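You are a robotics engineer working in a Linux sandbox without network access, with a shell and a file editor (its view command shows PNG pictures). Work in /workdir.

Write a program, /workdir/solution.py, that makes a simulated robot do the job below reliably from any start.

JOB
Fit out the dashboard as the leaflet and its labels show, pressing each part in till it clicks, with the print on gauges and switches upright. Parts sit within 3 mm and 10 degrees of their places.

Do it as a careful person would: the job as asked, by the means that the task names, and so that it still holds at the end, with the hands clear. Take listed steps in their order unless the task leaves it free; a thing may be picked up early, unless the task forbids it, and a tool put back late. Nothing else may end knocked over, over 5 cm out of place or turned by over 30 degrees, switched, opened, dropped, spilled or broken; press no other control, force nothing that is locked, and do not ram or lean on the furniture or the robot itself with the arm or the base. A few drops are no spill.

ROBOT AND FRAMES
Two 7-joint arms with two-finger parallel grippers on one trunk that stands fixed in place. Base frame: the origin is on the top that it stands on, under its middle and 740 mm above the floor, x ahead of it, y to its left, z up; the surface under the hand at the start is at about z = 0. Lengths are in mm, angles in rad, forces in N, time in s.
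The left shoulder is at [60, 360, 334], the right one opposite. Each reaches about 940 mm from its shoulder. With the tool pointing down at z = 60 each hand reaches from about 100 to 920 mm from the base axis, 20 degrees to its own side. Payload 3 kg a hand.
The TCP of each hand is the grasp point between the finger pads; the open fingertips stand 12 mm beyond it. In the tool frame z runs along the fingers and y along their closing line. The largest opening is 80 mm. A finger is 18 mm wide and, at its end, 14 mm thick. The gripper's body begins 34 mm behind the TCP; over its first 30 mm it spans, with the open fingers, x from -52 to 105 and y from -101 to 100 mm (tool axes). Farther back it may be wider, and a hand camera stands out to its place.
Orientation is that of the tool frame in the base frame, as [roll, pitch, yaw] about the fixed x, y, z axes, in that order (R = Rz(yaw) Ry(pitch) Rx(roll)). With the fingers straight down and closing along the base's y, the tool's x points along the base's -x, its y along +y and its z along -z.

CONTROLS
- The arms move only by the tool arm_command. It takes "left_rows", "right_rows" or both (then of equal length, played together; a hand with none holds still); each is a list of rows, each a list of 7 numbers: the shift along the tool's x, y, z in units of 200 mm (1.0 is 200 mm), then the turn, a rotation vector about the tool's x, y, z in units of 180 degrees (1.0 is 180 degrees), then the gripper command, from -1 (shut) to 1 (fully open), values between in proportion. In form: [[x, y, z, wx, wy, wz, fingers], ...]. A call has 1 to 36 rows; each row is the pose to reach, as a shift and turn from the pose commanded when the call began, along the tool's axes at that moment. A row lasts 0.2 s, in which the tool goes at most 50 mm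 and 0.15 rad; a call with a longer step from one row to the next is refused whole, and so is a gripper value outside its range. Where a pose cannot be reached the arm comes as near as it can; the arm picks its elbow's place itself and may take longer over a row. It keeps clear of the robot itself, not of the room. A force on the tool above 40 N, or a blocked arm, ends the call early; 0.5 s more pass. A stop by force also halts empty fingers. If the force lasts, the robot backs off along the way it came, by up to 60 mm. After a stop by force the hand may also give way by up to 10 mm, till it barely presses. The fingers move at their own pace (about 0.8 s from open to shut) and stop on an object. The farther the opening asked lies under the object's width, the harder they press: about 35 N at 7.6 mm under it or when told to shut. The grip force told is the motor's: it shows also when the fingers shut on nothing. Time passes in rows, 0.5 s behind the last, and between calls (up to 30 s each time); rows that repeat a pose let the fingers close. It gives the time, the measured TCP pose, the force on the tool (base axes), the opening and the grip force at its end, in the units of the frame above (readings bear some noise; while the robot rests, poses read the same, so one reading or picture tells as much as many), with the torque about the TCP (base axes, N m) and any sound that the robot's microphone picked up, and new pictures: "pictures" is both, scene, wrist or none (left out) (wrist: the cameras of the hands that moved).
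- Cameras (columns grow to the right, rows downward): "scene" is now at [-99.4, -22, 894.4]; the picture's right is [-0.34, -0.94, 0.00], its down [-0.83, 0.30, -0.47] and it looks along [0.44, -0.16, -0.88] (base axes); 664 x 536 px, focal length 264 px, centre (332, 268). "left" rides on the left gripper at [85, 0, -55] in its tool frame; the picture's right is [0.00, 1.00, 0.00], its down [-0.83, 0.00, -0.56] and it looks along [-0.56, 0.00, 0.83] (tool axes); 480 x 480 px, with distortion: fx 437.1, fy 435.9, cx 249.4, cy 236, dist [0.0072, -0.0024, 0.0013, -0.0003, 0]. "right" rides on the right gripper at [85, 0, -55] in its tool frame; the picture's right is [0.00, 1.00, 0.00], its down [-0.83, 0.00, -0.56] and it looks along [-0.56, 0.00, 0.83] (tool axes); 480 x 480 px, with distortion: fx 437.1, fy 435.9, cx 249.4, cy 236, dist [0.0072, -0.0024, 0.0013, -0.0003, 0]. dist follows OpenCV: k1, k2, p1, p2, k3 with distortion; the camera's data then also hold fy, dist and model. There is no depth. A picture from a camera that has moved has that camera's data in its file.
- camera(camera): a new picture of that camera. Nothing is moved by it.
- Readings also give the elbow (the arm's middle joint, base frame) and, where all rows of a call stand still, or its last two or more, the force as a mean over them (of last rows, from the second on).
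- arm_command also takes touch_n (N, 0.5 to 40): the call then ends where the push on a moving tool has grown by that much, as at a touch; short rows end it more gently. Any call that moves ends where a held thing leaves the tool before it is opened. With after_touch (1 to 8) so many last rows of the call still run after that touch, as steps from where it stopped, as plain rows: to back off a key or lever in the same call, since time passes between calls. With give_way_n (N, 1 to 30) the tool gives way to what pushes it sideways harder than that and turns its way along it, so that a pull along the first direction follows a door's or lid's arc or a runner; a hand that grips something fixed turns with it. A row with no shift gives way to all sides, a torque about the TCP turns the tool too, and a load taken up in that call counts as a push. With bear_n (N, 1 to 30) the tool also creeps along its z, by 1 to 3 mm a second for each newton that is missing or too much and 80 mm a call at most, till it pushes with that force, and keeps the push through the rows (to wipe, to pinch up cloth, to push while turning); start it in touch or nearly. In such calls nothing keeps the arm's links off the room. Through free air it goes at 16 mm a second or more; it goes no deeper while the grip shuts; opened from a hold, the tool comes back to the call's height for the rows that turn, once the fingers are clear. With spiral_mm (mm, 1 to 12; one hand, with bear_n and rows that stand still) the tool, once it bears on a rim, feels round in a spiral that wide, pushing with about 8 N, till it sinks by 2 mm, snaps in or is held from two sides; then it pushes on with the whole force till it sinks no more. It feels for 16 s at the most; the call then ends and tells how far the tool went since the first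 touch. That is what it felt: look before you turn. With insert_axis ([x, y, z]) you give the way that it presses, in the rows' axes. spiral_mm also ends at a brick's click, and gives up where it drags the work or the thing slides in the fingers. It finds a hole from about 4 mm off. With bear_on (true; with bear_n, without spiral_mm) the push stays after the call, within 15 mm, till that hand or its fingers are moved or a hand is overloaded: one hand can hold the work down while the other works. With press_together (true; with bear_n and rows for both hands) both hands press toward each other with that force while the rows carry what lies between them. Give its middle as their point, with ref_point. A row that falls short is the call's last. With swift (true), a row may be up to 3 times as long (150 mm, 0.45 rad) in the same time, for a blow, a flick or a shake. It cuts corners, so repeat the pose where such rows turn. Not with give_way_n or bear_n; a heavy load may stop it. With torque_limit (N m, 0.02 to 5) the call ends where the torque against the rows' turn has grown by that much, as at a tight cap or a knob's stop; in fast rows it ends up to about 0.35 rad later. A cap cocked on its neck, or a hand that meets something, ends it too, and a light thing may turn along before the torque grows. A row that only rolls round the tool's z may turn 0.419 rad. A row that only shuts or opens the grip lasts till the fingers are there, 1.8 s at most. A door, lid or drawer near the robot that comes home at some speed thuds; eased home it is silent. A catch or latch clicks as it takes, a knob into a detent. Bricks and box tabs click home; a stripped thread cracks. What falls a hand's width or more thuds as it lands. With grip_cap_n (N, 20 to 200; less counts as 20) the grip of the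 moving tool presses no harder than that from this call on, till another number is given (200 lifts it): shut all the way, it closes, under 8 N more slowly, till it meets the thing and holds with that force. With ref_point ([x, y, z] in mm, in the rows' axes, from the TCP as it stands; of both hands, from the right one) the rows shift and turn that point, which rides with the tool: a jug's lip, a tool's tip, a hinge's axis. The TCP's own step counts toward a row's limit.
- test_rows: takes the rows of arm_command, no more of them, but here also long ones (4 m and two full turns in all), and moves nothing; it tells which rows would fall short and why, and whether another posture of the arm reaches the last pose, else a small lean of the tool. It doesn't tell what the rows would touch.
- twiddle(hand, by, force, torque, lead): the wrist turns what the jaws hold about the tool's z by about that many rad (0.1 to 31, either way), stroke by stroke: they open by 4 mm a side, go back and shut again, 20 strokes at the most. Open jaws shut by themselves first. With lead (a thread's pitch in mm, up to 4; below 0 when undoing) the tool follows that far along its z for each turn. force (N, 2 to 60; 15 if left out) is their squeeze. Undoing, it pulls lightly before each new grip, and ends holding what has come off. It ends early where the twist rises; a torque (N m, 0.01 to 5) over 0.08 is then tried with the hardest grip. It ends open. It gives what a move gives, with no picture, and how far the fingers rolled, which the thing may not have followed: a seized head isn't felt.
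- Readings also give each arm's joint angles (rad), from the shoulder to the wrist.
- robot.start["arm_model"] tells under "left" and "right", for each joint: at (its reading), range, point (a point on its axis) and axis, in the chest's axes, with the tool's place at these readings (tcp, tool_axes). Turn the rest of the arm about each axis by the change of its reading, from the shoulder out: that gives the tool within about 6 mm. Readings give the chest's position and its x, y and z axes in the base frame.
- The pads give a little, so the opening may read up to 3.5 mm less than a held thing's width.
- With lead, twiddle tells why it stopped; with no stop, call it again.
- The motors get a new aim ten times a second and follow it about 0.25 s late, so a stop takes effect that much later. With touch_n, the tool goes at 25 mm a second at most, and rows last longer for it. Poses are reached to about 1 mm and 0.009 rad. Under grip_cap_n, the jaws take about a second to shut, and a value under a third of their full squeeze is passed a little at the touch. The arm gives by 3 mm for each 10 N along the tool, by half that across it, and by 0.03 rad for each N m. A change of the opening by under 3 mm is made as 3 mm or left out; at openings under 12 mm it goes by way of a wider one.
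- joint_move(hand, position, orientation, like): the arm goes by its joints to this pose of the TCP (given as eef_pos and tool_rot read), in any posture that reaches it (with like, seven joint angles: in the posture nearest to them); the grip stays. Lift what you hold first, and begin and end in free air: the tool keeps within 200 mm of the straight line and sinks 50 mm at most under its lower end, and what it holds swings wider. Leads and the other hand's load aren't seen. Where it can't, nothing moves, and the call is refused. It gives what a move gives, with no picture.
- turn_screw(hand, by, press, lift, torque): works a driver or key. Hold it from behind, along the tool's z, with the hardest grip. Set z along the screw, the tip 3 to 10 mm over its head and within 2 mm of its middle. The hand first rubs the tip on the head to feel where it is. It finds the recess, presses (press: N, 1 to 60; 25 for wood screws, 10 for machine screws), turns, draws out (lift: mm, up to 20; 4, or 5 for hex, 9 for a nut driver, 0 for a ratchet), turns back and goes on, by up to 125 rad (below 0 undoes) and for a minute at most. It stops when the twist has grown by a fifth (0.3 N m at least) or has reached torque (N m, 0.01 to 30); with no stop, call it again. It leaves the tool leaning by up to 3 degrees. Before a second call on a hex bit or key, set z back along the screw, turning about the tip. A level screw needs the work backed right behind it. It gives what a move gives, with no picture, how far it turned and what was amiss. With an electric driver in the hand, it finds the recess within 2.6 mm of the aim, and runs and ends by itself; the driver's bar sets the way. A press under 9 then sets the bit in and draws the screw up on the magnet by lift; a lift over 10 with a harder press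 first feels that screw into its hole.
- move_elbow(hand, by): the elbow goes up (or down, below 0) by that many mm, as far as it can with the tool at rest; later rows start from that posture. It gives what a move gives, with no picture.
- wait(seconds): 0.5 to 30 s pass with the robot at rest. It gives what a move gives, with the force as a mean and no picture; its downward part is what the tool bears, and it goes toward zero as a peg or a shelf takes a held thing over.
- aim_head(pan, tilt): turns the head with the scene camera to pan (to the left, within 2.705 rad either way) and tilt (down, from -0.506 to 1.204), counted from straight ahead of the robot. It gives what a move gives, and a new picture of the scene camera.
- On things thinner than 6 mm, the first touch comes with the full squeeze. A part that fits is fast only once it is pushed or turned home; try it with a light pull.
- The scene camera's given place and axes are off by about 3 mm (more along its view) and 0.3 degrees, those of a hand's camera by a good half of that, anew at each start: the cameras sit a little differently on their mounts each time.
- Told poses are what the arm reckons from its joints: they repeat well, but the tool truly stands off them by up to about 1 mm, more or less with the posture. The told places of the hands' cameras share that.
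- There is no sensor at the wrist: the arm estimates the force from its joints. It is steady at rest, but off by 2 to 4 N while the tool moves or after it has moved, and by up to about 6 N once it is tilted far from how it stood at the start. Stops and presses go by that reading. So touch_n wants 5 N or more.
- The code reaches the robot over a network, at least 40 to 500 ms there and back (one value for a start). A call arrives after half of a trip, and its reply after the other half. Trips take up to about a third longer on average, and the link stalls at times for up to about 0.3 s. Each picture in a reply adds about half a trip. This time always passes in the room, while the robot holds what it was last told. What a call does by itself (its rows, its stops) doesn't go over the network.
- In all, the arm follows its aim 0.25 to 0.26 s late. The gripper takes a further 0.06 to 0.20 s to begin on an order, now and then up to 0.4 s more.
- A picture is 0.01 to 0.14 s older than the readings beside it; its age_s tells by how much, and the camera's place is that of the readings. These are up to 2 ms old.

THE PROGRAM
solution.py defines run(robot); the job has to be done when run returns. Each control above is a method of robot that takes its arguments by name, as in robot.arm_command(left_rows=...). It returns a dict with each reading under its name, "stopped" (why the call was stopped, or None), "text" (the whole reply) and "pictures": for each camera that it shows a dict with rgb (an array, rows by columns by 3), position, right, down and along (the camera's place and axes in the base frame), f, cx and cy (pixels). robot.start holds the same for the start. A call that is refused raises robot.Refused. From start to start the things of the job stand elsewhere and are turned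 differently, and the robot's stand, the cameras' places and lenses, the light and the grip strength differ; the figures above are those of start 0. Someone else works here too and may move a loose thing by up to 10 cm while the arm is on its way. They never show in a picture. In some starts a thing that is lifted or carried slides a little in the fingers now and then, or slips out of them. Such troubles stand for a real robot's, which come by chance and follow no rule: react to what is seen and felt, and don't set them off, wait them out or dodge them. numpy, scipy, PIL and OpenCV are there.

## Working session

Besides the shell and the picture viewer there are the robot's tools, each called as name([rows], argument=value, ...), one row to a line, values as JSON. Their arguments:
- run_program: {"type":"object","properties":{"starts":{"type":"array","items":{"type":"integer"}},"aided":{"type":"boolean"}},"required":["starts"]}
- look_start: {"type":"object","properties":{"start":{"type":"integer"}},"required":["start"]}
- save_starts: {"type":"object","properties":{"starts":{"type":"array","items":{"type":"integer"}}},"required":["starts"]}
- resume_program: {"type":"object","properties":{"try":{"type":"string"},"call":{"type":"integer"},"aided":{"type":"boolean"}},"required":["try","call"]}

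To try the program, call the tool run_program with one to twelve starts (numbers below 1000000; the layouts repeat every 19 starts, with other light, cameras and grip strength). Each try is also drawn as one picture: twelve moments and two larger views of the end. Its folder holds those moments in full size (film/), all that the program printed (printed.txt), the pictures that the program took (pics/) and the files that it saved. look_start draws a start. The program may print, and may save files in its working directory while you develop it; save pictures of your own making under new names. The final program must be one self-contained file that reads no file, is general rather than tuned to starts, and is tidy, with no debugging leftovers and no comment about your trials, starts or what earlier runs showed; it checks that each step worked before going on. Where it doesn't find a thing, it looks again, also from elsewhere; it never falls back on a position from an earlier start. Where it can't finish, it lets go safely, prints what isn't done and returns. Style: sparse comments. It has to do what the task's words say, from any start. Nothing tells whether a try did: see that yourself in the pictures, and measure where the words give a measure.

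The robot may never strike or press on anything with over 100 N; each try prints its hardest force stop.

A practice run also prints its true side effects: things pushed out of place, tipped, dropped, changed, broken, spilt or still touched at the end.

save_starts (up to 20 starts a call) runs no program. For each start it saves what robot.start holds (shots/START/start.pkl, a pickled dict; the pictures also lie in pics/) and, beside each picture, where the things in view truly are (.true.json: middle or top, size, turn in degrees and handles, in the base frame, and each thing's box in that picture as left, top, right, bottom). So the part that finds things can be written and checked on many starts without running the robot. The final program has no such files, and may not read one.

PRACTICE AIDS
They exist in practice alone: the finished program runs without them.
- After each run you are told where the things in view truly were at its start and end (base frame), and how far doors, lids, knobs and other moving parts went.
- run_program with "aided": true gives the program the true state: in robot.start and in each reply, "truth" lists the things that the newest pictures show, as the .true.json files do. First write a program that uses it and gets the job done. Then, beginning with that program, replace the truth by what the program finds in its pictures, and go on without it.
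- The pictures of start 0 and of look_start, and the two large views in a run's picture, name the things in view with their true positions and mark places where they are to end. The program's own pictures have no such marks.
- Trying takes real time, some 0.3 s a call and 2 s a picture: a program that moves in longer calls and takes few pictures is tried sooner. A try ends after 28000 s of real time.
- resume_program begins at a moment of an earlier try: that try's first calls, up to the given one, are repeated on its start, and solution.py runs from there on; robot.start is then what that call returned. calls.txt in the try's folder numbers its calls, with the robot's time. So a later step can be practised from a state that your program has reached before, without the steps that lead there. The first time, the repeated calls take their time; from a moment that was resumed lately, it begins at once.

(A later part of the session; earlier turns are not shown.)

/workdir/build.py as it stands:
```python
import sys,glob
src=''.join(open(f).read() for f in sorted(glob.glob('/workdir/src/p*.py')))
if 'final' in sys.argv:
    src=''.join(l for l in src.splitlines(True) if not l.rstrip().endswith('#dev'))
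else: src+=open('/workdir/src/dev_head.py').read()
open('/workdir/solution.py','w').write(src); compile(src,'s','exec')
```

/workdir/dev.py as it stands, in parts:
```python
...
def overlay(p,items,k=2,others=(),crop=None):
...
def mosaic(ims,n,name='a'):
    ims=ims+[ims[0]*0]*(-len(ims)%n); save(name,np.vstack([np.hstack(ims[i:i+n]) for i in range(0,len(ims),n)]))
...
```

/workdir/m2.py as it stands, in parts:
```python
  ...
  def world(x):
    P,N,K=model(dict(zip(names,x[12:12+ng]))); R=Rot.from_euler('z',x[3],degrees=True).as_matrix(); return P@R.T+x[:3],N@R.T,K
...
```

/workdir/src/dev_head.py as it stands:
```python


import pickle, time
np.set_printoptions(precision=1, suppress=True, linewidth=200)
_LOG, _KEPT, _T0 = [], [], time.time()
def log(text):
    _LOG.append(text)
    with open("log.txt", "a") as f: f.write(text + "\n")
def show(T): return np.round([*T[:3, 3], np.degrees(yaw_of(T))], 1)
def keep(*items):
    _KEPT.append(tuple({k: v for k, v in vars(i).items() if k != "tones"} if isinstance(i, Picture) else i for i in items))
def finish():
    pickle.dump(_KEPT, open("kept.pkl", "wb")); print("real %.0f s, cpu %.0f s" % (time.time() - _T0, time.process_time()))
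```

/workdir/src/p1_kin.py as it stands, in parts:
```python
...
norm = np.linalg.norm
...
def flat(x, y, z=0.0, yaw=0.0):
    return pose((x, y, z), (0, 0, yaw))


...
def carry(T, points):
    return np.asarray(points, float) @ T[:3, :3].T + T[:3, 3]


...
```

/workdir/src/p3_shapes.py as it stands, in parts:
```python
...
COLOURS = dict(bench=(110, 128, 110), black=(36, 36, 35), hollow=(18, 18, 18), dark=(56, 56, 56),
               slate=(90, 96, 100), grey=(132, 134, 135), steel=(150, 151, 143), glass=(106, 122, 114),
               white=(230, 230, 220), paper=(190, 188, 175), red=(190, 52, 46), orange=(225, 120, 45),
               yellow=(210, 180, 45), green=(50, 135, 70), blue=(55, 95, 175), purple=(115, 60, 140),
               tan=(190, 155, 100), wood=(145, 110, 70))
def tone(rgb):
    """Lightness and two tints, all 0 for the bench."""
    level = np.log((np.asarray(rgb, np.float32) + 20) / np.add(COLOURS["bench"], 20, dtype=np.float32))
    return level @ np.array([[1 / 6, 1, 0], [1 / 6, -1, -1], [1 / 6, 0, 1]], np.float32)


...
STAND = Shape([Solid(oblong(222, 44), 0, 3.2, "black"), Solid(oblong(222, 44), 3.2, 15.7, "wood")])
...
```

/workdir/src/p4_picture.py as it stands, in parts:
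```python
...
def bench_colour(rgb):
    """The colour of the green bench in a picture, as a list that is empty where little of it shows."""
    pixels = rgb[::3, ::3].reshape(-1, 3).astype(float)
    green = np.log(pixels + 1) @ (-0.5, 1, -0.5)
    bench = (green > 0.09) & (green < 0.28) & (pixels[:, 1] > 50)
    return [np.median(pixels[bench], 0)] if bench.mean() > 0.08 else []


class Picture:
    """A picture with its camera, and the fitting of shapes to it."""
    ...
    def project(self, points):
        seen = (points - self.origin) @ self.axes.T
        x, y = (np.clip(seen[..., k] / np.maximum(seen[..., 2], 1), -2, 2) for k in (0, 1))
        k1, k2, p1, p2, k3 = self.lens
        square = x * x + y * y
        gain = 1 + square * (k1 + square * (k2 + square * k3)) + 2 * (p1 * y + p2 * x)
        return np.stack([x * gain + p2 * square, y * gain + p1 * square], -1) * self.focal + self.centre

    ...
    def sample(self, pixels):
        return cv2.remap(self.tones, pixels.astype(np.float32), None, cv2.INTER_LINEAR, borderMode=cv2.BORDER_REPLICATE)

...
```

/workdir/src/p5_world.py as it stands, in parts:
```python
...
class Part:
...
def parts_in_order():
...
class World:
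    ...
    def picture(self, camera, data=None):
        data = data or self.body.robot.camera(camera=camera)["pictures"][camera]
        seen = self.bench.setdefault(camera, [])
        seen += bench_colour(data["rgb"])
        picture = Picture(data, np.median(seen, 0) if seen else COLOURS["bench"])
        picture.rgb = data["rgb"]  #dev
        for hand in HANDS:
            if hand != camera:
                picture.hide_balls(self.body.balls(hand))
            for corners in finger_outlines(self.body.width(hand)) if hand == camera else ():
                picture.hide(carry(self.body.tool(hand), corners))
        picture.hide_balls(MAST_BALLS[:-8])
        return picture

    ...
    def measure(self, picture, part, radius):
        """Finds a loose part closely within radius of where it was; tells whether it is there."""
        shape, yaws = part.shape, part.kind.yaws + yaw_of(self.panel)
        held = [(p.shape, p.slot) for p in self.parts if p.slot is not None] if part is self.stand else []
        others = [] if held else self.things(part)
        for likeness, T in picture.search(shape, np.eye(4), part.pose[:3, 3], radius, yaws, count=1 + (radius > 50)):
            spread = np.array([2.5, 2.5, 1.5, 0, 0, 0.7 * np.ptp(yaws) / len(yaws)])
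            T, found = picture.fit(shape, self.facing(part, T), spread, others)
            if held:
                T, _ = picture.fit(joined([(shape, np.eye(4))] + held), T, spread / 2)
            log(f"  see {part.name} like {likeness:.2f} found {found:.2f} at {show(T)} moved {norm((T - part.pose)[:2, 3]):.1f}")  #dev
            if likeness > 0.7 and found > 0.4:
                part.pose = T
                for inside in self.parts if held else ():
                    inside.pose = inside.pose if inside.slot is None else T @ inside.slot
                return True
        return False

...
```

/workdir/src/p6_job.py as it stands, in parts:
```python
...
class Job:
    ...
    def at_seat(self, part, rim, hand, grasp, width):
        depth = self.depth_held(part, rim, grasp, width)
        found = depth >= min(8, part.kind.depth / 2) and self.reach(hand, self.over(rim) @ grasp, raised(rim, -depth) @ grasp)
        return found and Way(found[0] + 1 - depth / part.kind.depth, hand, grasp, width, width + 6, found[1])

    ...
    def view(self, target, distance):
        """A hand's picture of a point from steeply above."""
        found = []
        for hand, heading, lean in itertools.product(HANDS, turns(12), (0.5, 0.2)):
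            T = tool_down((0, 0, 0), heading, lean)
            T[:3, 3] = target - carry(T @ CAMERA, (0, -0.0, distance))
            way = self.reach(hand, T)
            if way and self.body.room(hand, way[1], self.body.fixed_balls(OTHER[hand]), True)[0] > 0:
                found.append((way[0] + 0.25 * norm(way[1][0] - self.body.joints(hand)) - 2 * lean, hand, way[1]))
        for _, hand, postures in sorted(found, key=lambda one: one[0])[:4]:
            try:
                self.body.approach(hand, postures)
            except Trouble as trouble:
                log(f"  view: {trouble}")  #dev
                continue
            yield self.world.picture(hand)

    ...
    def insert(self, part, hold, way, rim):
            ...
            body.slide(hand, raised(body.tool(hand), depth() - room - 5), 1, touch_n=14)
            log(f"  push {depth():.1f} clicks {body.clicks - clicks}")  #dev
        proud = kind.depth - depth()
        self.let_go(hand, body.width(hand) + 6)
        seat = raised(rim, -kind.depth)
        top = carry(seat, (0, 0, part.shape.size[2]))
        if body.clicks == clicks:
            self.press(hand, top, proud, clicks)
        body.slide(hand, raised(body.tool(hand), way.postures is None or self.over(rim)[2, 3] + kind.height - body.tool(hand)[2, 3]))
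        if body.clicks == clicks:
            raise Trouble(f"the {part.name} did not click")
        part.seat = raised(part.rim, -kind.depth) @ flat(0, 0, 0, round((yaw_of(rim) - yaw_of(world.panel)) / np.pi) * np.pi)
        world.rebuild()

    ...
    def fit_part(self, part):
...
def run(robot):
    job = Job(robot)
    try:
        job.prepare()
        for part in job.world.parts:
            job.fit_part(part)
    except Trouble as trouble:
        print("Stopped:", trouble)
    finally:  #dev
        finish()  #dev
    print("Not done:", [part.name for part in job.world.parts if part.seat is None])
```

View /workdir/runs/013_start0/pics/037_right.png

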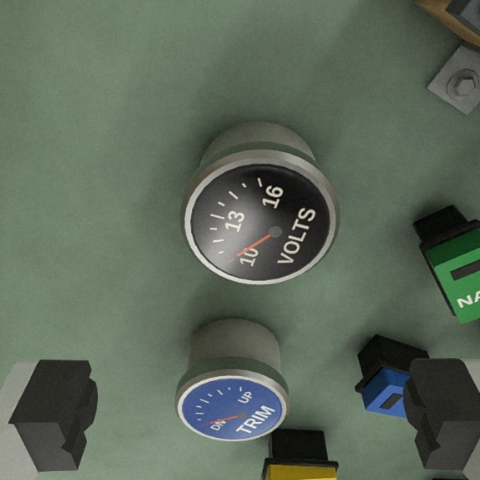

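View /workdir/runs/013_start0/film.png

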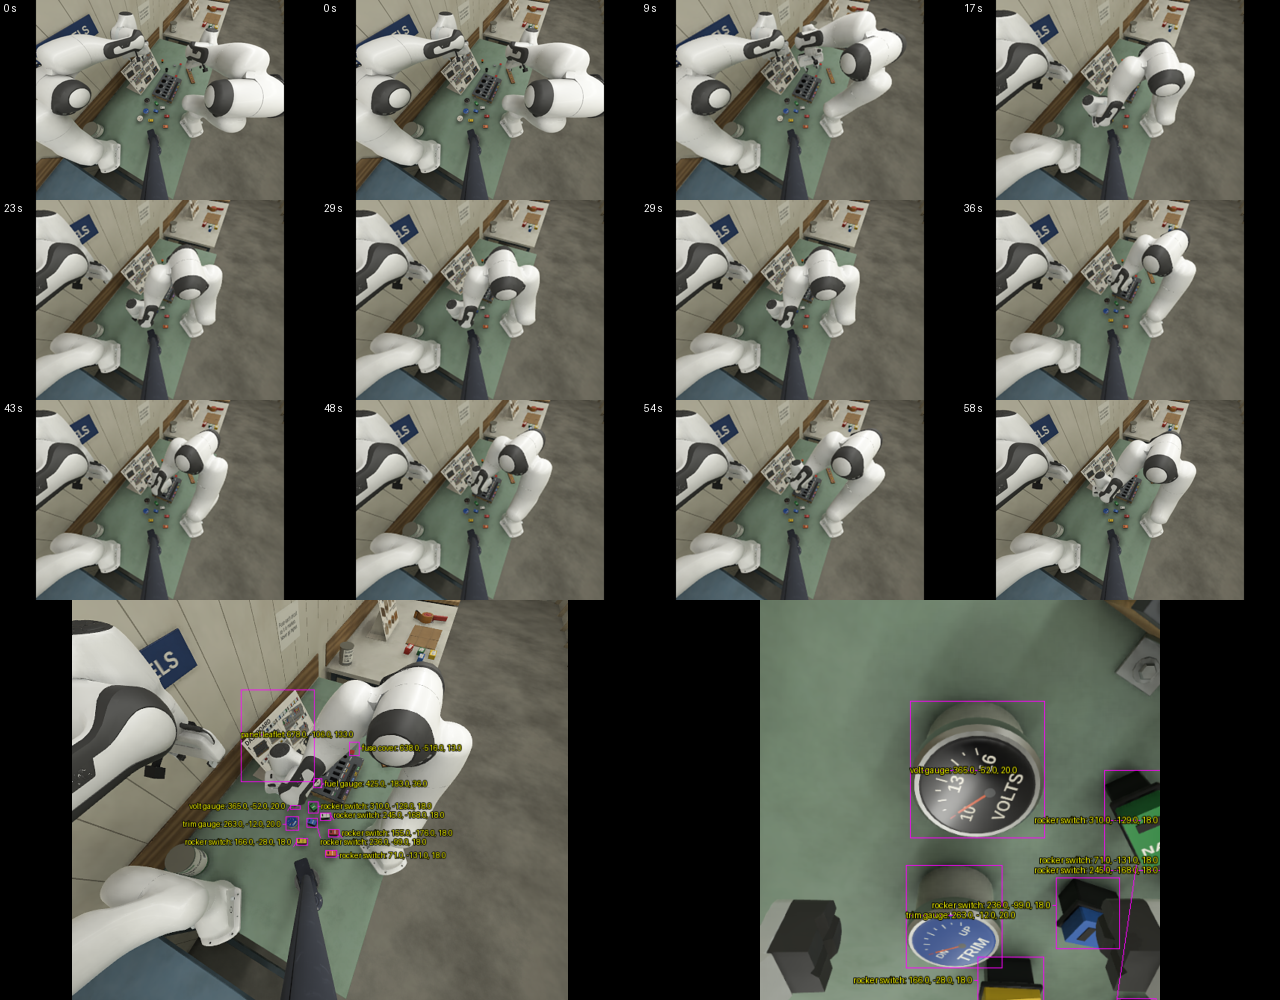

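```bash
cd /workdir && cat o1.txt | tail -7 && python - <<'E'
import re
p='src/p5_world.py'; s=open(p).read()
s=s.replace("if likeness > 0.7 and found > 0.4:","keep('see', part.name, picture, T, likeness, found)  #dev\n            if min(likeness, found) > 0.35 and likeness + found > 1.15:")
open(p,'w').write(s)
p='src/p6_job.py'; s=open(p).read()
s=s.replace("(0, -0.0, distance)","(0, 0, distance)")
s=s.replace("way.postures is None or self.over","self.over")
s=s.replace("""        for part in job.world.parts:
            job.fit_part(part)
""","""        for part in job.world.parts:
            for attempt in range(2):
                try:
                    job.fit_part(part)
                    break
                except Trouble as trouble:
                    log(f"TROUBLE {trouble}")
                    if 'not where' not in str(trouble) and 'missed' not in str(trouble): raise
""")
open(p,'w').write(s)
E
python build.py
```

```text
6  r270/12:4 l60/0:2 r150/0:2 l0/0:1 l270/0:3 l0/0:1 l270/12:4 l180/-12:3 l180/-24:5 r0/-24:5 r0/-24:4 r0/-12:4 r0/0:3 r0/0:2 r0/0:2 r180/0:4 r120/0:2 r60/0:2 r60/0:1
7  r210/0:3 l30/0:2 r120/0:2 l0/0:1 r0/0:2 l0/0:2 l0/0:2 r180/0:2 l0/24:5 r0/-24:5 r0/-12:4 r0/-12:3 r0/0:2 r0/0:2 r0/0:2 r180/0:3 r90/0:2 r60/0:3 r60/0:1
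8  l60/0:2 l60/0:2 r180/0:2 l0/0:1 l0/0:1 l0/0:2 l270/12:4 r180/0:2 r180/0:3 r0/-24:5 r0/-12:4 r0/-12:4 r0/0:3 r0/0:2 r0/0:2 r180/0:2 r120/0:2 r120/0:2 r150/0:1
9  l0/-24:5 l60/0:2 r60/0:2 l90/0:2 l0/0:1 l270/0:2 l0/0:2 r180/0:2 [X PUMP switch [ 104.2 -246.7    0.   -74.6]] r0/-36:5 r0/-24:4 r0/-12:3 r0/0:3 r0/0:2 r0/0:2 r180/0:2 r30/0:1 r60/0:1 r30/0:1
10  r240/24:5 l60/0:2 r150/0:2 l90/0:2 l270/0:2 l0/0:1 l270/0:3 r180/0:3 l180/-12:6 r0/-36:5 r0/-24:5 r0/-12:4 r0/0:3 r0/0:2 r0/0:2 r180/0:3 r60/0:1 r60/0:2 r60/0:1
11  r90/0:2 l60/0:2 r120/0:2 l270/0:2 l270/0:3 l0/0:1 l0/0:2 r180/0:2 l180/-24:6 r0/-24:5 r0/-12:4 r0/-12:3 r0/0:3 r0/0:2 r0/0:2 r180/0:2 r60/0:1 r60/0:2 r60/0:2
12  l120/0:2 l60/0:2 l120/0:3 l90/0:1 l180/0:2 l180/0:2 l180/0:2 l180/0:2 l0/0:3 [X 5 A fuse [ 170.   228.5    9.4 -123.1]] r180/12:4 r180/0:2 r180/0:3 r0/0:4 r0/24:5 r180/0:2 r150/0:1 r150/-12:3 l30/0:2
```

run_program(starts=[0])

```text
start 0: the program ran to its end; ended at 713 s after 385 calls; force stops 0; side effects: none; picture: runs/014_start0/film.png
truly, at the start (base frame, mm): fuel gauge middle [213.0, 57.0, 20.0], turned -62.0 degrees; volt gauge middle [365.0, -52.0, 20.0], turned -32.0 degrees; trim gauge middle [263.0, -12.0, 20.0], turned -48.0 degrees; rocker switch middle [310.0, -129.0, 18.0], turned -73.0 degrees; blade fuse middle [506.0, -614.0, 19.0], turned -12.0 degrees; rocker switch middle [245.0, -168.0, 18.0], turned -16.0 degrees; blade fuse middle [612.0, -636.0, 19.0], turned -12.0 degrees; rocker switch middle [236.0, -99.0, 18.0], turned -39.0 degrees; blade fuse middle [436.0, -599.0, 19.0], turned -12.0 degrees; rocker switch middle [155.0, -176.0, 18.0], turned -22.0 degrees; blade fuse middle [577.0, -629.0, 19.0], turned -12.0 degrees;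 rocker switch middle [166.0, -28.0, 18.0], turned -20.0 degrees; blade fuse middle [471.0, -607.0, 19.0], turned -12.0 degrees; rocker switch middle [71.0, -131.0, 18.0], turned -20.0 degrees; blade fuse middle [541.0, -621.0, 19.0], turned -12.0 degrees; fuse cover middle [638.0, -516.0, 13.0], turned -40.0 degrees
truly, at the end (base frame, mm): fuel gauge middle [425.0, -183.0, 36.0], turned -48.0 degrees; volt gauge middle [365.0, -52.0, 20.0], turned -32.0 degrees; trim gauge middle [528.0, -286.0, 36.0], turned -47.0 degrees; rocker switch middle [359.0, -221.0, 42.0], turned -45.0 degrees; rocker switch middle [244.0, -171.0, 18.0], turned -16.0 degrees; rocker switch middle [234.0, -101.0, 18.0], turned -39.0 degrees; rocker switch middle [441.0, -304.0, 42.0], turned -45.0 degrees; rocker switch middle [166.0, -29.0, 18.0], turned -20.0 degrees; rocker switch middle [496.0, -359.0, 42.0], turned -45.0 degrees; fuse cover middle [378.0, -340.0, 59.0], turned -45.0 degrees; power outlet middle [578.0, -334.0, 33.0], turned -47.0 degrees; outlet cap middle [578.0, -334.0, 58.0], turned -73.0 degrees; stop button middle [529.0, -392.0, 42.0], turned -49.0 degrees; panel leaflet middle [678.0, -106.0, 133.0], turned -49.0 degrees; fuse stand middle [524.0, -618.0, 8.0], turned -12.0 degrees
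real 882 s, cpu 43 s
Not done: ['VOLTS gauge', 'ANCHOR switch', 'BILGE switch', 'DECK switch']
```

```bash
cd /workdir && cut -c1-130 runs/014_start0/log.txt; tail -6 o1.txt
```

```text
found  missing
panel [ 448.6 -300.5   44.8  -45. ]
FUEL gauge: t 10 right cost 2.2 head 180 lean 0 
    unlike right [-0.08, 0.0, 0.08, -0.0, -0.03, 0.01, 0.02]
  see FUEL gauge like 0.86 found 0.95 at [214.4  56.7  -1.2 -59.8] moved 6.4
FUEL gauge: t 19 right cost 1.9 head 180 lean 0 
  see FUEL gauge like 0.88 found 0.90 at [214.2  56.6  -1.3 -59.2] moved 0.2
  grip 57.2 of 58 off [ 0.1  0.6 -0. ] 
    unlike right [0.21, 0.0, -0.21, -0.0, 0.01, 0.0, -0.0]
  hand found 0.71 shift [-0.5 -0.3 -0.1] turn [-0.4 -0.2  0.4] width 57.2
  hole found 0.70 shift [ 0.4 -0.6 -0.3]
  aim off [ 0.  -0.6  2.6] 
  in 23.2 of 24.0 off [-0.2  0.3] clicks 0 
  press 22: top 0.8 clicks 1 stopped in row 18 (right hand): the forc
VOLTS gauge: t 56 right cost 1.4 head 180 lean 0 
  see VOLTS gauge like 0.55 found 0.85 at [365.1 -52.4  -1.5 -27.7] moved 3.6
  see TRIM gauge like 0.77 found 0.80 at [262.1 -12.2  -1.3 -31.8] moved 4.6
VOLTS gauge: t 59 right cost 1.4 head 180 lean 0 
  see VOLTS gauge like 0.53 found 0.15 at [380.3 -51.9   0.2 163.2] moved 15.3
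  see VOLTS gauge like 0.57 found 0.07 at [270.5 -90.1   1.   26.3] moved 101.8
  see VOLTS gauge like 0.53 found 0.15 at [380.3 -51.9   0.2 163.2] moved 15.3
TROUBLE the VOLTS gauge is not where it was
VOLTS gauge: t 63 left cost 4.8 head 180 lean 0 
    unlike left [-0.11, -0.0, 0.12, 0.0, 0.05, -0.0, -0.03]
  see VOLTS gauge like 0.29 found 0.06 at [ -41.2   44.5    0.7 -133.7] moved 97.0
  see VOLTS gauge like 0.28 found 0.04 at [ -55.2   51.4    0.1 -179.7] moved 81.6
TROUBLE the VOLTS gauge is not where it was
TRIM gauge: t 82 right cost 1.8 head 90 lean 0 
  see TRIM gauge like 0.91 found 0.95 at [263.7 -12.4  -1.8 -45.7] moved 1.7
TRIM gauge: t 86 right cost 1.7 head 120 lean 0 
    unlike right [-0.26, 0.0, 0.25, -0.0, -0.03, 0.0, 0.02]
  see TRIM gauge like 0.90 found 0.90 at [263.3 -12.1  -1.7 -33.4] moved 0.5
TRIM gauge: t 90 right cost 1.6 head 120 lean 0 
    unlike right [-0.24, 0.0, 0.23, -0.0, -0.03, 0.0, 0.02]
  see TRIM gauge like 0.90 found 0.94 at [263.3 -12.1  -1.6 -45.1] moved 0.0
TRIM gauge: t 94 right cost 1.6 head 120 lean 0 
    unlike right [-0.15, 0.0, 0.15, -0.0, -0.02, 0.0, 0.01]
  see TRIM gauge like 0.91 found 0.94 at [263.6 -12.   -1.8 -45.7] moved 0.3
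  grip 56.6 of 58 off [ 0.4  0.5 -0. ] 
  hand found 0.85 shift [ 0.  -0.3 -0.3] turn [0.  0.2 0.4] width 56.6
  hole found 0.71 shift [ 0.4 -1.1  0.1]
  aim off [0.1 0.6 3.2] 
  in 24.2 of 24.0 off [-0.6 -0.3] clicks 0 
  press 22: top 0.3 clicks 1 
NAV switch: t 132 left cost 1.8 head 270 lean 0 
    unlike left [0.26, 0.21, 0.19, 0.03, -0.41, -0.21, 0.09]
    unlike left [-0.1, 0.0, 0.1, 0.0, 0.01, -0.0, -0.0]
  see NAV switch like 0.91 found 0.83 at [ 310.8 -129.6   -0.8  -73.5] moved 5.9
NAV switch: t 151 left cost 1.3 head 90 lean 0 
  see NAV switch like 0.91 found 0.84 at [ 310.8 -130.    -0.6  -73.3] moved 0.4
  grip 23.8 of 24 off [-0.4 -0.2 -0.1] 
  hand found 0.82 shift [-1.7 -0.4  0.9] turn [ 0.1  0.1 -0.1] width 23.8
  hole found 0.73 shift [ 1.5 -0.   0.3]
  aim off [0.5 0.2 2.8] 
  in 1.8 of 22.0 off [0.7 0.4] clicks 0 stopped in row 7 (left hand): 
  spiral 21.3 off [0.3 0.7] clicks 0 stopped in row 3 (left hand): 
  push 21.3 clicks 0
  press 22: top 0.2 clicks 1 
ANCHOR switch: t 193 left cost 1.3 head 360 lean 0 
  see ANCHOR switch like 0.95 found 0.85 at [ 245.2 -168.8   -1.1  -15.6] moved 3.5
  grip 45.8 of 43 off [0.2 0.5 0.9] 
TROUBLE the fingers missed the ANCHOR switch
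ANCHOR switch: t 206 left cost 1.1 head 360 lean 0 
  see ANCHOR switch like 0.95 found 0.86 at [ 244.7 -170.    -0.8  -15.9] moved 1.2
  grip 45.8 of 43 off [0.4 0.5 0. ] 
TROUBLE the fingers missed the ANCHOR switch
BILGE switch: t 216 left cost 1.3 head 360 lean 0 
  see BILGE switch like 0.91 found 0.87 at [235.1 -99.3  -0.7 -38.9] moved 4.6
  see ANCHOR switch like 0.95 found 0.87 at [ 243.8 -171.7   -1.5  -15.7] moved 1.9
  grip 45.8 of 43 off [0.2 0.6 1. ] 
TROUBLE the fingers missed the BILGE switch
BILGE switch: t 229 left cost 1.2 head 360 lean 0 
  see BILGE switch like 0.92 found 0.88 at [ 234.1 -100.6   -0.7  -38.9] moved 1.7
  see ANCHOR switch like 0.95 found 0.87 at [ 243.8 -171.7   -1.4  -15.7] moved 0.1
  grip 45.8 of 43 off [ 0.6 -0.2 -0.1] 
TROUBLE the fingers missed the BILGE switch
HORN switch: t 241 left cost 2.1 head 90 lean 0 
  see HORN switch like 0.91 found 0.89 at [ 153.3 -174.8   -0.5  -21.7] moved 3.6
HORN switch: t 248 left cost 1.4 head 270 lean 0 
  see HORN switch like 0.92 found 0.89 at [ 153.7 -174.8   -0.4  -22. ] moved 0.3
  grip 23.8 of 24 off [ 0.2 -0.6 -0.5] 
  hand found 0.78 shift [-0.2 -1.5  1.8] turn [0.6 0.7 0.3] width 21.4
  hole found 0.75 shift [-0.4  1.5  0.2]
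  aim off [ 0.6 -0.   3.6] 
  in 19.5 of 22.0 off [1.1 0.2] clicks 0 
  push 19.4 clicks 0
  press 22: top 0.6 clicks 0 
  press 34: top 0.2 clicks 1 
DECK switch: t 291 right cost 3.0 head 360 lean 0 
    unlike right [-0.08, -0.0, 0.09, 0.0, 0.03, 0.0, -0.02]
  see DECK switch like 0.95 found 0.84 at [166.8 -28.9  -0.6 -20.5] moved 6.0
DECK switch: t 302 right cost 2.1 head 180 lean 0 
    unlike right [-0.13, -0.0, 0.14, -0.0, 0.04, 0.0, -0.03]
  see DECK switch like 0.94 found 0.85 at [166.6 -28.6  -0.7 -20.4] moved 0.3
  grip 45.8 of 43 off [-0.3 -0.5  0.5] 
TROUBLE the fingers missed the DECK switch
DECK switch: t 313 right cost 2.1 head 180 lean 0 
  see DECK switch like 0.94 found 0.86 at [166.5 -29.2  -0.7 -20.1] moved 0.6
  grip 45.8 of 43 off [-0.1 -0.6 -0.5] 
TROUBLE the fingers missed the DECK switch
PUMP switch: t 324 left cost 4.4 head 180 lean -24 
  see PUMP switch like 0.91 found 0.89 at [  70.7 -131.1   -0.2  -19.5] moved 7.0
PUMP switch: t 335 right cost 6.4 head 90 lean -36 
  see PUMP switch like 0.93 found 0.88 at [  71.2 -131.4   -0.1  -19.7] moved 0.5
  grip 23.7 of 24 off [-0.1 -0.2 -0.1] 
    unlike right [0.17, 0.0, -0.17, -0.0, -0.0, 0.0, -0.0]
  hand found 0.72 shift [-1.8 -0.1  0.2] turn [ 0.1  0.4 -0.2] width 23.7
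  hole found 0.85 shift [ 0.  -0.4 -0.2]
  aim off [-0.3  0.3  3.3] 
  in 20.9 of 22.0 off [0.3 0.2] clicks 0 
  push 22.0 clicks 1
  see fuse stand like 0.87 found 0.99 at [ 524.  -618.1    1.6  -11.6] moved 4.3
  see fuse stand like 0.87 found 1.00 at [ 523.2 -617.8   -0.4  -11.6] moved 0.9
  stand {'red': np.int64(0), 'yellow': np.int64(1), 'tan': np.int64(2), 'green': np.int64(3), 'blue': np.int64(4), 'purple': np.in
5 A fuse: t 379 right cost 5.2 head 360 lean -36 
  see fuse stand like 0.87 found 1.00 at [ 523.5 -617.9   -0.2  -11.6] moved 0.3
  grip 4.5 of 5 off [-0.2  0.  -0. ] 
    unlike right [-0.1, 0.0, 0.1, -0.0, 0.01, 0.01, -0.01]
  hand found 0.67 shift [ 1.6 -0.1 -0.7] turn [ 0.   0.8 -0. ] width 4.5
  hole found 0.91 shift [ 0.8 -0.1  0.4]
  aim off [1.1 0.1 3.2] 
  in -1.9 of 6.3 off [ 0.3 -0.3] clicks 0 stopped in row 3 (right hand):
  spiral 4.2 off [-1.  -1.3] clicks 1 stopped in row 3 (right hand):
3 A fuse: t 413 right cost 4.8 head 360 lean -24 
  see fuse stand like 0.79 found 1.00 at [ 523.  -618.1   -0.3  -11.6] moved 0.5
  grip 4.5 of 5 off [-0.1 -0.3 -0.4] 
  hand found 0.66 shift [-0.2  0.5  0.7] turn [ 0.1  0.6 -0.6] width 4.4
  hole found 0.83 shift [0.5 0.1 0.1]
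  aim off [ 0.3 -0.1  3.3] 
  in 0.1 of 6.3 off [0.5 0.3] clicks 0 stopped in row 7 (right hand):
  spiral 6.2 off [-0.7  0.1] clicks 1 stopped in row 3 (right hand):
10 A fuse: t 444 right cost 3.6 head 360 lean -12 
  see fuse stand like 0.83 found 0.99 at [ 523.2 -617.7   -0.2  -11.6] moved 0.4
  grip 4.2 of 5 off [-0.2 -0.8 -0.1] 
  hand found 0.88 shift [-0.2  0.2  0.2] turn [-0.  -0.2 -0. ] width 4.2
  hole found 0.87 shift [ 0.4 -0.2  0.2]
  aim off [-0.5  0.1  4. ] 
  in -1.6 of 6.3 off [ 0.2 -0.2] clicks 0 stopped in row 4 (right hand):
  spiral 6.1 off [ 0.9 -0.2] clicks 1 stopped in row 3 (right hand):
15 A fuse: t 473 right cost 2.8 head 360 lean 0 
  see fuse stand like 0.79 found 1.00 at [ 522.5 -618.1   -0.5  -11.7] moved 0.8
  grip 4.2 of 5 off [-0.1  0.3  0.8] 
  hand found 0.79 shift [-0.8  0.2  0.2] turn [0.  0.7 0.1] width 4.2
  hole found 0.86 shift [ 0.3 -0.6 -0.1]
  aim off [1.1 0.3 3.7] 
  in 0.2 of 6.3 off [0.8 0.1] clicks 0 stopped in row 8 (right hand):
  spiral 5.5 off [ 0.7 -0.3] clicks 1 stopped in row 3 (right hand):
20 A fuse: t 504 right cost 2.4 head 360 lean 0 
  see fuse stand like 0.88 found 0.97 at [ 522.8 -618.3   -1.2  -11.7] moved 0.3
  grip 4.2 of 5 off [ 0.1 -0.1 -0.4] 
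    unlike right [-0.15, -0.0, 0.16, 0.0, 0.02, 0.0, -0.02]
  hand found 0.86 shift [-1.6 -0.  -0.3] turn [ 0.1 -0.2  0.1] width 4.2
  hole found 0.86 shift [ 0.3 -0.8 -0.1]
  aim off [0.6 0.2 3.5] 
  in 0.3 of 6.3 off [ 0.5 -0.4] clicks 0 stopped in row 7 (right hand):
  spiral 6.3 off [ 2.  -0.5] clicks 1 stopped in row 3 (right hand):
30 A fuse: t 534 right cost 2.1 head 360 lean 0 
  see fuse stand like 0.86 found 1.00 at [ 521.8 -618.2   -0.3  -11.6] moved 1.0
  grip 4.2 of 5 off [ 0.2 -0.3  0.3] 
  hand found 0.78 shift [-0.9 -0.1  0.6] turn [ 0.1 -0.1 -0. ] width 4.2
  hole found 0.85 shift [ 0.3 -0.5  0.1]
  aim off [ 0.4 -0.7  3.4] 
  in 0.4 of 6.3 off [ 0.4 -0.2] clicks 0 stopped in row 7 (right hand):
  spiral 6.3 off [ 0.3 -0.3] clicks 1 stopped in row 3 (right hand):
fuse cover: t 565 right cost 2.8 head 180 lean 0 
  see fuse cover like 0.83 found 0.78 at [ 637.4 -516.9    0.1  -40.1] moved 3.4
  see outlet cap like 0.93 found 0.97 at [ 730.7 -511.4    0.1  -45. ] moved 5.4
  grip 24.8 of 25 off [-0.2  0.2  0.5] 
  hand found 0.74 shift [ 0.  -0.3  0.6] turn [-0.1  0.  -0.1] width 24.8
  hole found 0.82 shift [ 0.3 -0.1  0.4]
  aim off [-0.   0.5  3.4] 
  in 6.4 of 9.0 off [ 1.1 -0.2] clicks 0 stopped in row 11 (right hand)
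  push 7.7 clicks 1
power outlet: t 597 right cost 1.5 head 150 lean 0 
  see power outlet like 0.95 found 0.84 at [ 683.4 -384.2   -1.6  -45. ] moved 3.3
  grip 35.2 of 36 off [-0.4  0.4  0.5] 
  hand found 0.81 shift [-0.  -0.1 -0.2] turn [-0.7 -0.4  0. ] width 35.2
  hole found 0.70 shift [ 0.3 -0.9  0.1]
  aim off [0.  0.6 2.6] 
  in 28.5 of 29.0 off [-0.2  0.3] clicks 0 
  press 22: top 0.9 clicks 1 stopped in row 17 (right hand): the forc
stop button: t 633 right cost 2.8 head 150 lean 0 
  see stop button like 0.97 found 0.85 at [ 845.  -391.4   -2.4  -45. ] moved 6.8
  grip 29.6 of 30 off [-0.3 -0.4 -0.4] 
  hand found 0.72 shift [-0.3 -0.4 -0.6] turn [-0. -1.  0.] width 29.6
  hole found 0.55 shift [ 0.4 -0.9  0.2]
  aim off [ 0.9 -0.4  3.2] 
  in 0.3 of 21.5 off [ 0.9 -0.3] clicks 0 stopped in row 6 (right hand):
  spiral 22.7 off [-1.3  0.5] clicks 0 stopped in row 3 (right hand):
  press 22: top 0.4 clicks 1 
outlet cap: t 674 right cost 1.3 head 150 lean 0 
  see outlet cap like 0.91 found 0.97 at [ 731.4 -511.1   -0.4  -45. ] moved 0.8
  grip 29.1 of 31 off [0.7 0.4 0.3] 
  hand found 0.76 shift [-3.9 -0.1  2.9] turn [ 0.1 -0.6 -0. ] width 29.1
  hole found 0.69 shift [ 0.2 -0.9 -0.1]
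  aim off [-0.3 -0.   2.7] 
  in 2.0 of 7.0 off [0.1 0.2] clicks 0 stopped in row 7 (right hand):
  spiral 7.5 off [-2.6  0.7] clicks 0 stopped in row 3 (right hand):
  push 7.6 clicks 0
  press 22: top 1.7 clicks 1 stopped in row 10 (right hand): the forc
13  r210/0:3 r120/0:2 r120/0:2 l0/0:2 l270/0:2 l0/0:2 l90/-48:7 r0/0:2 r90/-24:4 r0/-24:5 r0/-12:4 r0/-12:3 r0/0:2 r0/0:2 r0/0:2 r180/0:2 r60/0:1 r30/0:2 r30/0:1
14  r210/0:2 l30/0:2 r180/0:2 l0/0:1 l0/0:1 l0/0:2 l270/12:4 l0/0:3 r90/-48:7 r0/-24:6 r0/-24:5 r0/-12:4 r0/0:3 r0/0:3 r180/0:2 r180/0:2 r90/0:2 r120/0:2 r120/0:1
15  r240/0:3 l30/0:2 r120/0:2 l0/0:1 r0/-56:7 l0/0:2 l0/0:2 r180/0:2 r90/-48:7 r0/-24:5 r0/-24:5 r0/-12:4 r0/0:3 r0/0:2 r0/0:2 r180/0:2 r90/0:1 r60/0:2 r60/0:1
16  r120/-24:5 l60/0:2 r120/0:2 l90/0:2 l270/0:2 l0/0:2 l0/12:3 l180/-12:4 r90/-36:6 r0/-36:5 r0/-24:5 r0/-12:4 r0/0:3 r0/0:2 r0/0:2 r180/0:3 r90/0:2 r60/0:2 r60/0:2
17  l180/24:5 l30/0:2 r180/0:2 l90/0:2 l0/0:1 l0/0:1 l0/0:2 r180/0:2 r90/-36:6 r0/-36:5 r0/-24:4 r0/-12:3 r0/0:3 r0/0:2 r0/0:2 r180/0:2 r60/0:1 r60/0:3 r90/0:1
18  r210/0:2 l30/0:2 r180/0:2 l90/0:1 l270/0:4 l270/0:2 l0/0:2 r180/0:2 r90/-12:4 r0/-24:5 r0/-12:4 r0/-12:4 r180/0:3 r180/0:2 r180/0:2 r180/0:2 r120/0:3 r120/0:2 r180/0:1
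```

```bash
cd /workdir && cat >> dev.py <<'E'
def kept(run):
    K=pickle.load(open(glob.glob(f'/workdir/runs/{run}*/kept.pkl')[0],'rb')); out=[]
    for k in K:
        k=list(k)
        for i,x in enumerate(k):
            if isinstance(x,dict) and 'rgb' in x:
                p=Picture.__new__(Picture); p.__dict__.update(x)
                b=x.get('bench'); b=(bench_colour(x['rgb']) or [np.array(COLOURS['bench'])])[0] if b is None else b
                p.tones=tone(cv2.GaussianBlur((x['rgb']/b*COLOURS['bench']).astype(np.float32),(0,0),0.6)); k[i]=p
        out.append(k)
    return out
PARTS={p.name:p for p in parts_in_order()}; PARTS['fuse stand']=Part('fuse stand',None,STAND)
E
sed -i 's/picture.rgb = data\["rgb"\]  #dev/picture.rgb, picture.bench = data["rgb"], np.median(seen, 0) if seen else COLOURS["bench"]  #dev/' src/p5_world.py
cat > e.py <<'E'
from dev import *
K=kept('014')
ims=[overlay(k[2],[(PARTS[k[1]].shape,k[3])],2,crop=200) for k in K if k[0]=='see' and 'gauge' in k[1]]
mosaic(ims[:12],4)
E
python e.py; ls -la runs/014*/kept.pkl
```

```text
-rw-r--r-- 1 agent agent 45196189 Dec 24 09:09 runs/014_start0/kept.pkl
```

View /workdir/v/a.png

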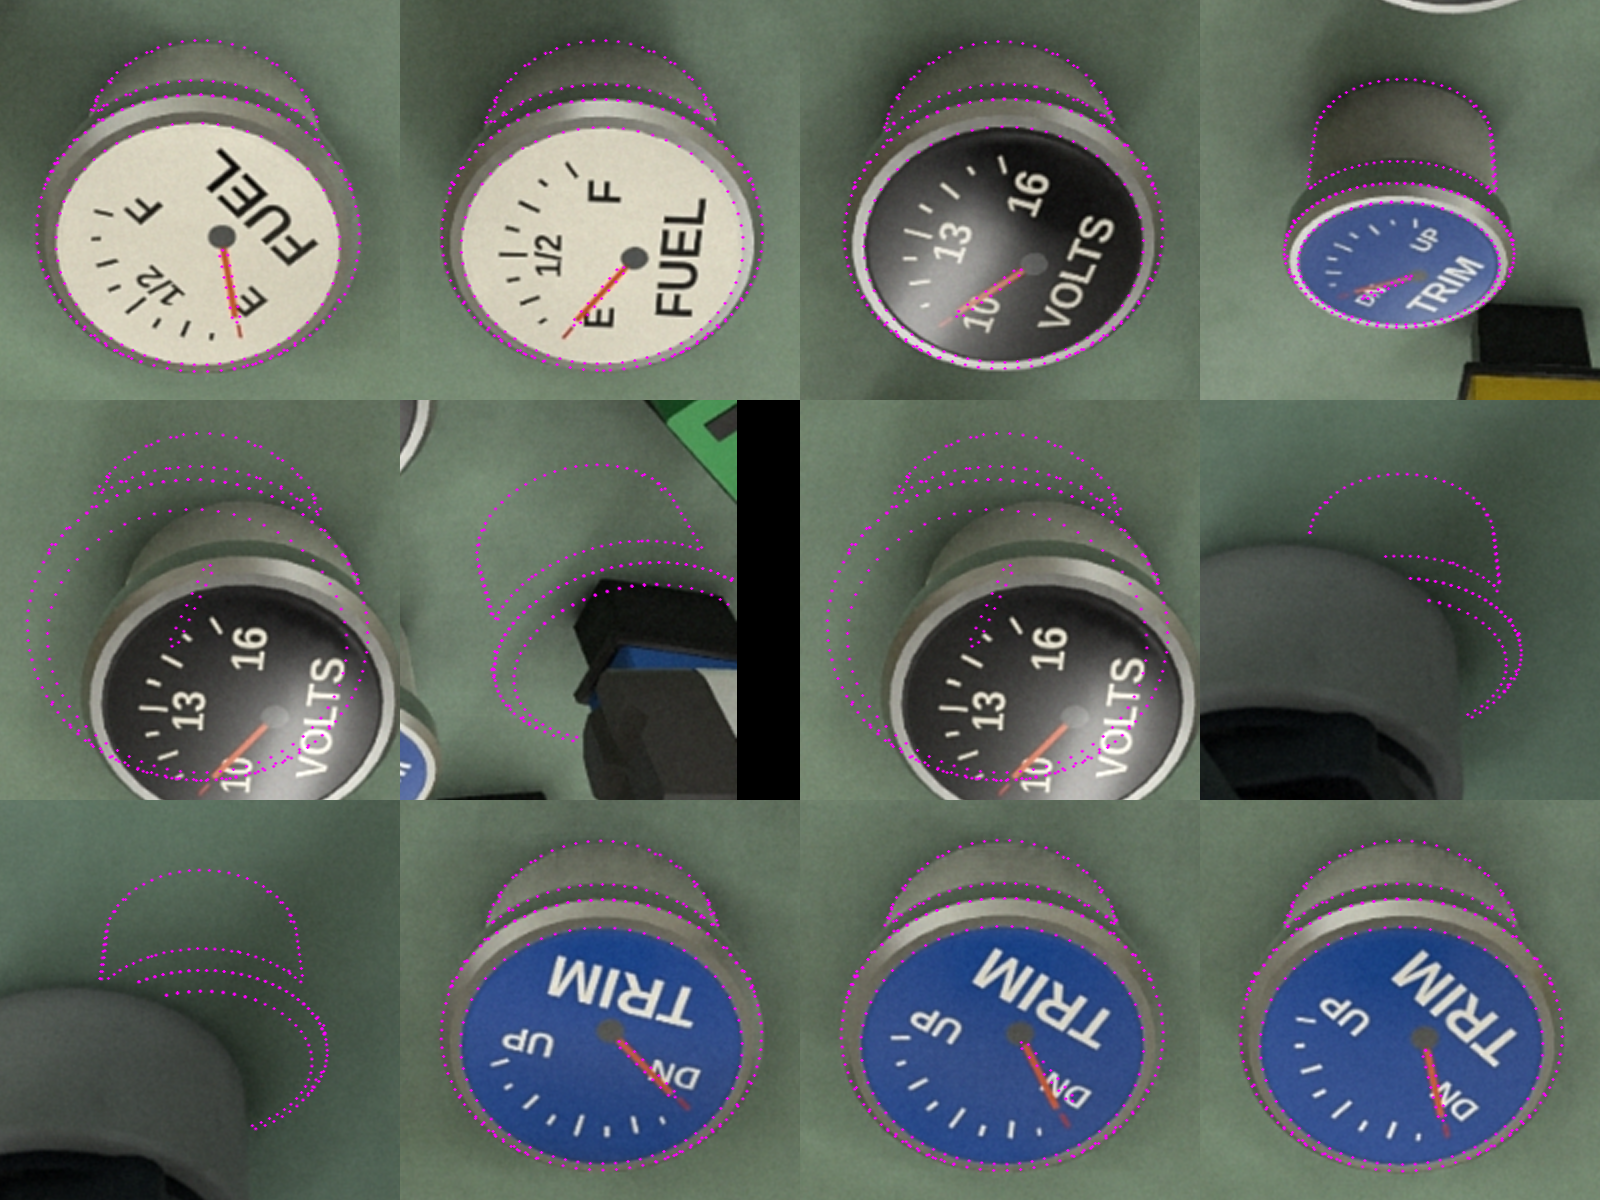

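```bash
cd /workdir && cat > e.py <<'E'
from dev import *
K=kept('014')
ty={'FUEL gauge':-62,'VOLTS gauge':-32,'TRIM gauge':-48}
ims=[]
for k in K:
    if k[0]=='see' and 'gauge' in k[1] and k[5]>0.82:
        p=k[2]; T=flat(*k[3][:3,3],np.radians(ty[k[1]]))
        t=np.arange(-28,28,0.14); g=np.stack(np.meshgrid(t,-t,[40]),-1)[:,:,0]
        im=cv2.remap(p.rgb,p.project(carry(T,g)).astype(np.float32),None,cv2.INTER_CUBIC)
        tn=p.sample(p.project(carry(T,g)))
        red=tn[...,1]-tn[...,2]; red=red-cv2.medianBlur(((red+2)*60).clip(0,255).astype(np.uint8),61)/60+2
        m=(red>0.35*red[norm(g[...,:2],axis=2)<22].max())&(norm(g[...,:2],axis=2)<23)
        pts=g[m][:,:2]; c=pts.mean(0); v=np.linalg.svd(pts-c)[2][0]; s=(pts-c)@v
        print(k[1],c.round(2).tolist(),np.degrees(np.arctan2(v[1],v[0]))%180,s.min().round(1),s.max().round(1),red[m].mean().round(2))
        im[200,::4]=255; im[::4,200]=255
        ims.append(im)
mosaic(ims[:8],4)
E
python e.py
```

```text
FUEL gauge [-8.52, 0.23] 145.73287882707024 -11.4 8.0 0.62
FUEL gauge [-8.57, 0.04] 145.8891811010023 -11.1 7.9 0.63
VOLTS gauge [-7.53, -0.79] 145.17279680293808 -8.4 6.8 0.32
TRIM gauge [-1.05, -2.56] 114.82954463815737 -20.4 18.9 0.74
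TRIM gauge [-0.9, -3.41] 145.05377164233238 -18.7 20.6 0.78
TRIM gauge [-0.12, -2.65] 175.16652472942928 -19.6 17.5 0.78
TRIM gauge [-0.88, -3.5] 146.2117204982293 -18.5 20.7 0.78
```

View /workdir/v/a.png

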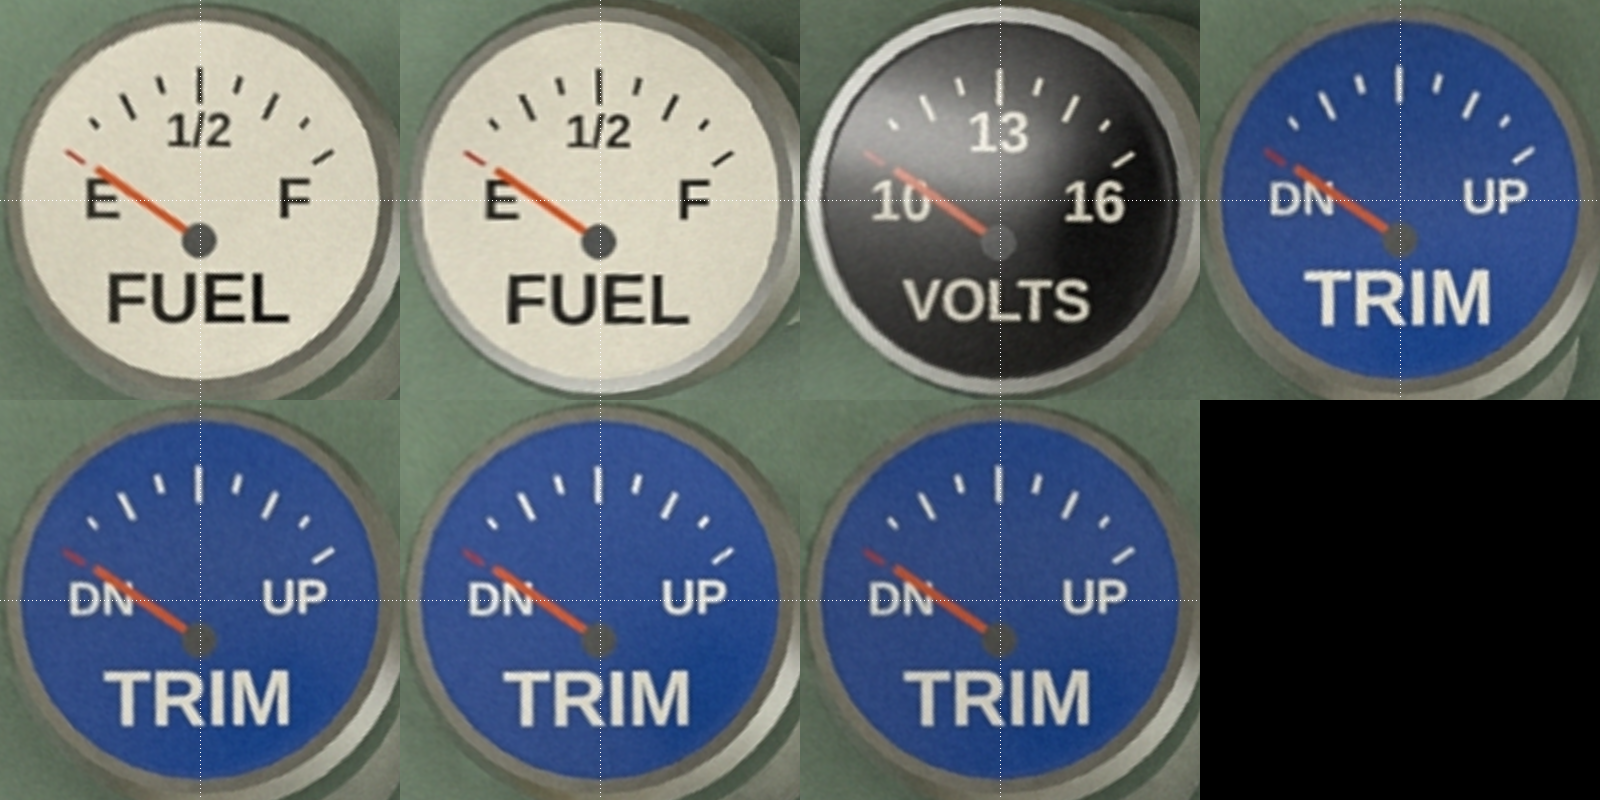

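```bash
cd /workdir && cat > e.py <<'E'
from dev import *
K=kept('014')
ims=[]
for k in K:
    if k[0]=='hand' and any(n in k[1] for n in ('NAV','HORN','PUMP','5 A fuse','cover','outlet','stop','30 A')) and '15' not in k[1]:
        _,name,p,tool,hold,T,panel,w=k
        im=overlay(p,[(PARTS[name].shape,tool@hold)],1); ims.append(im[80:])
mosaic(ims[:9],3)
E
python e.py
```

```text
(no output)
```

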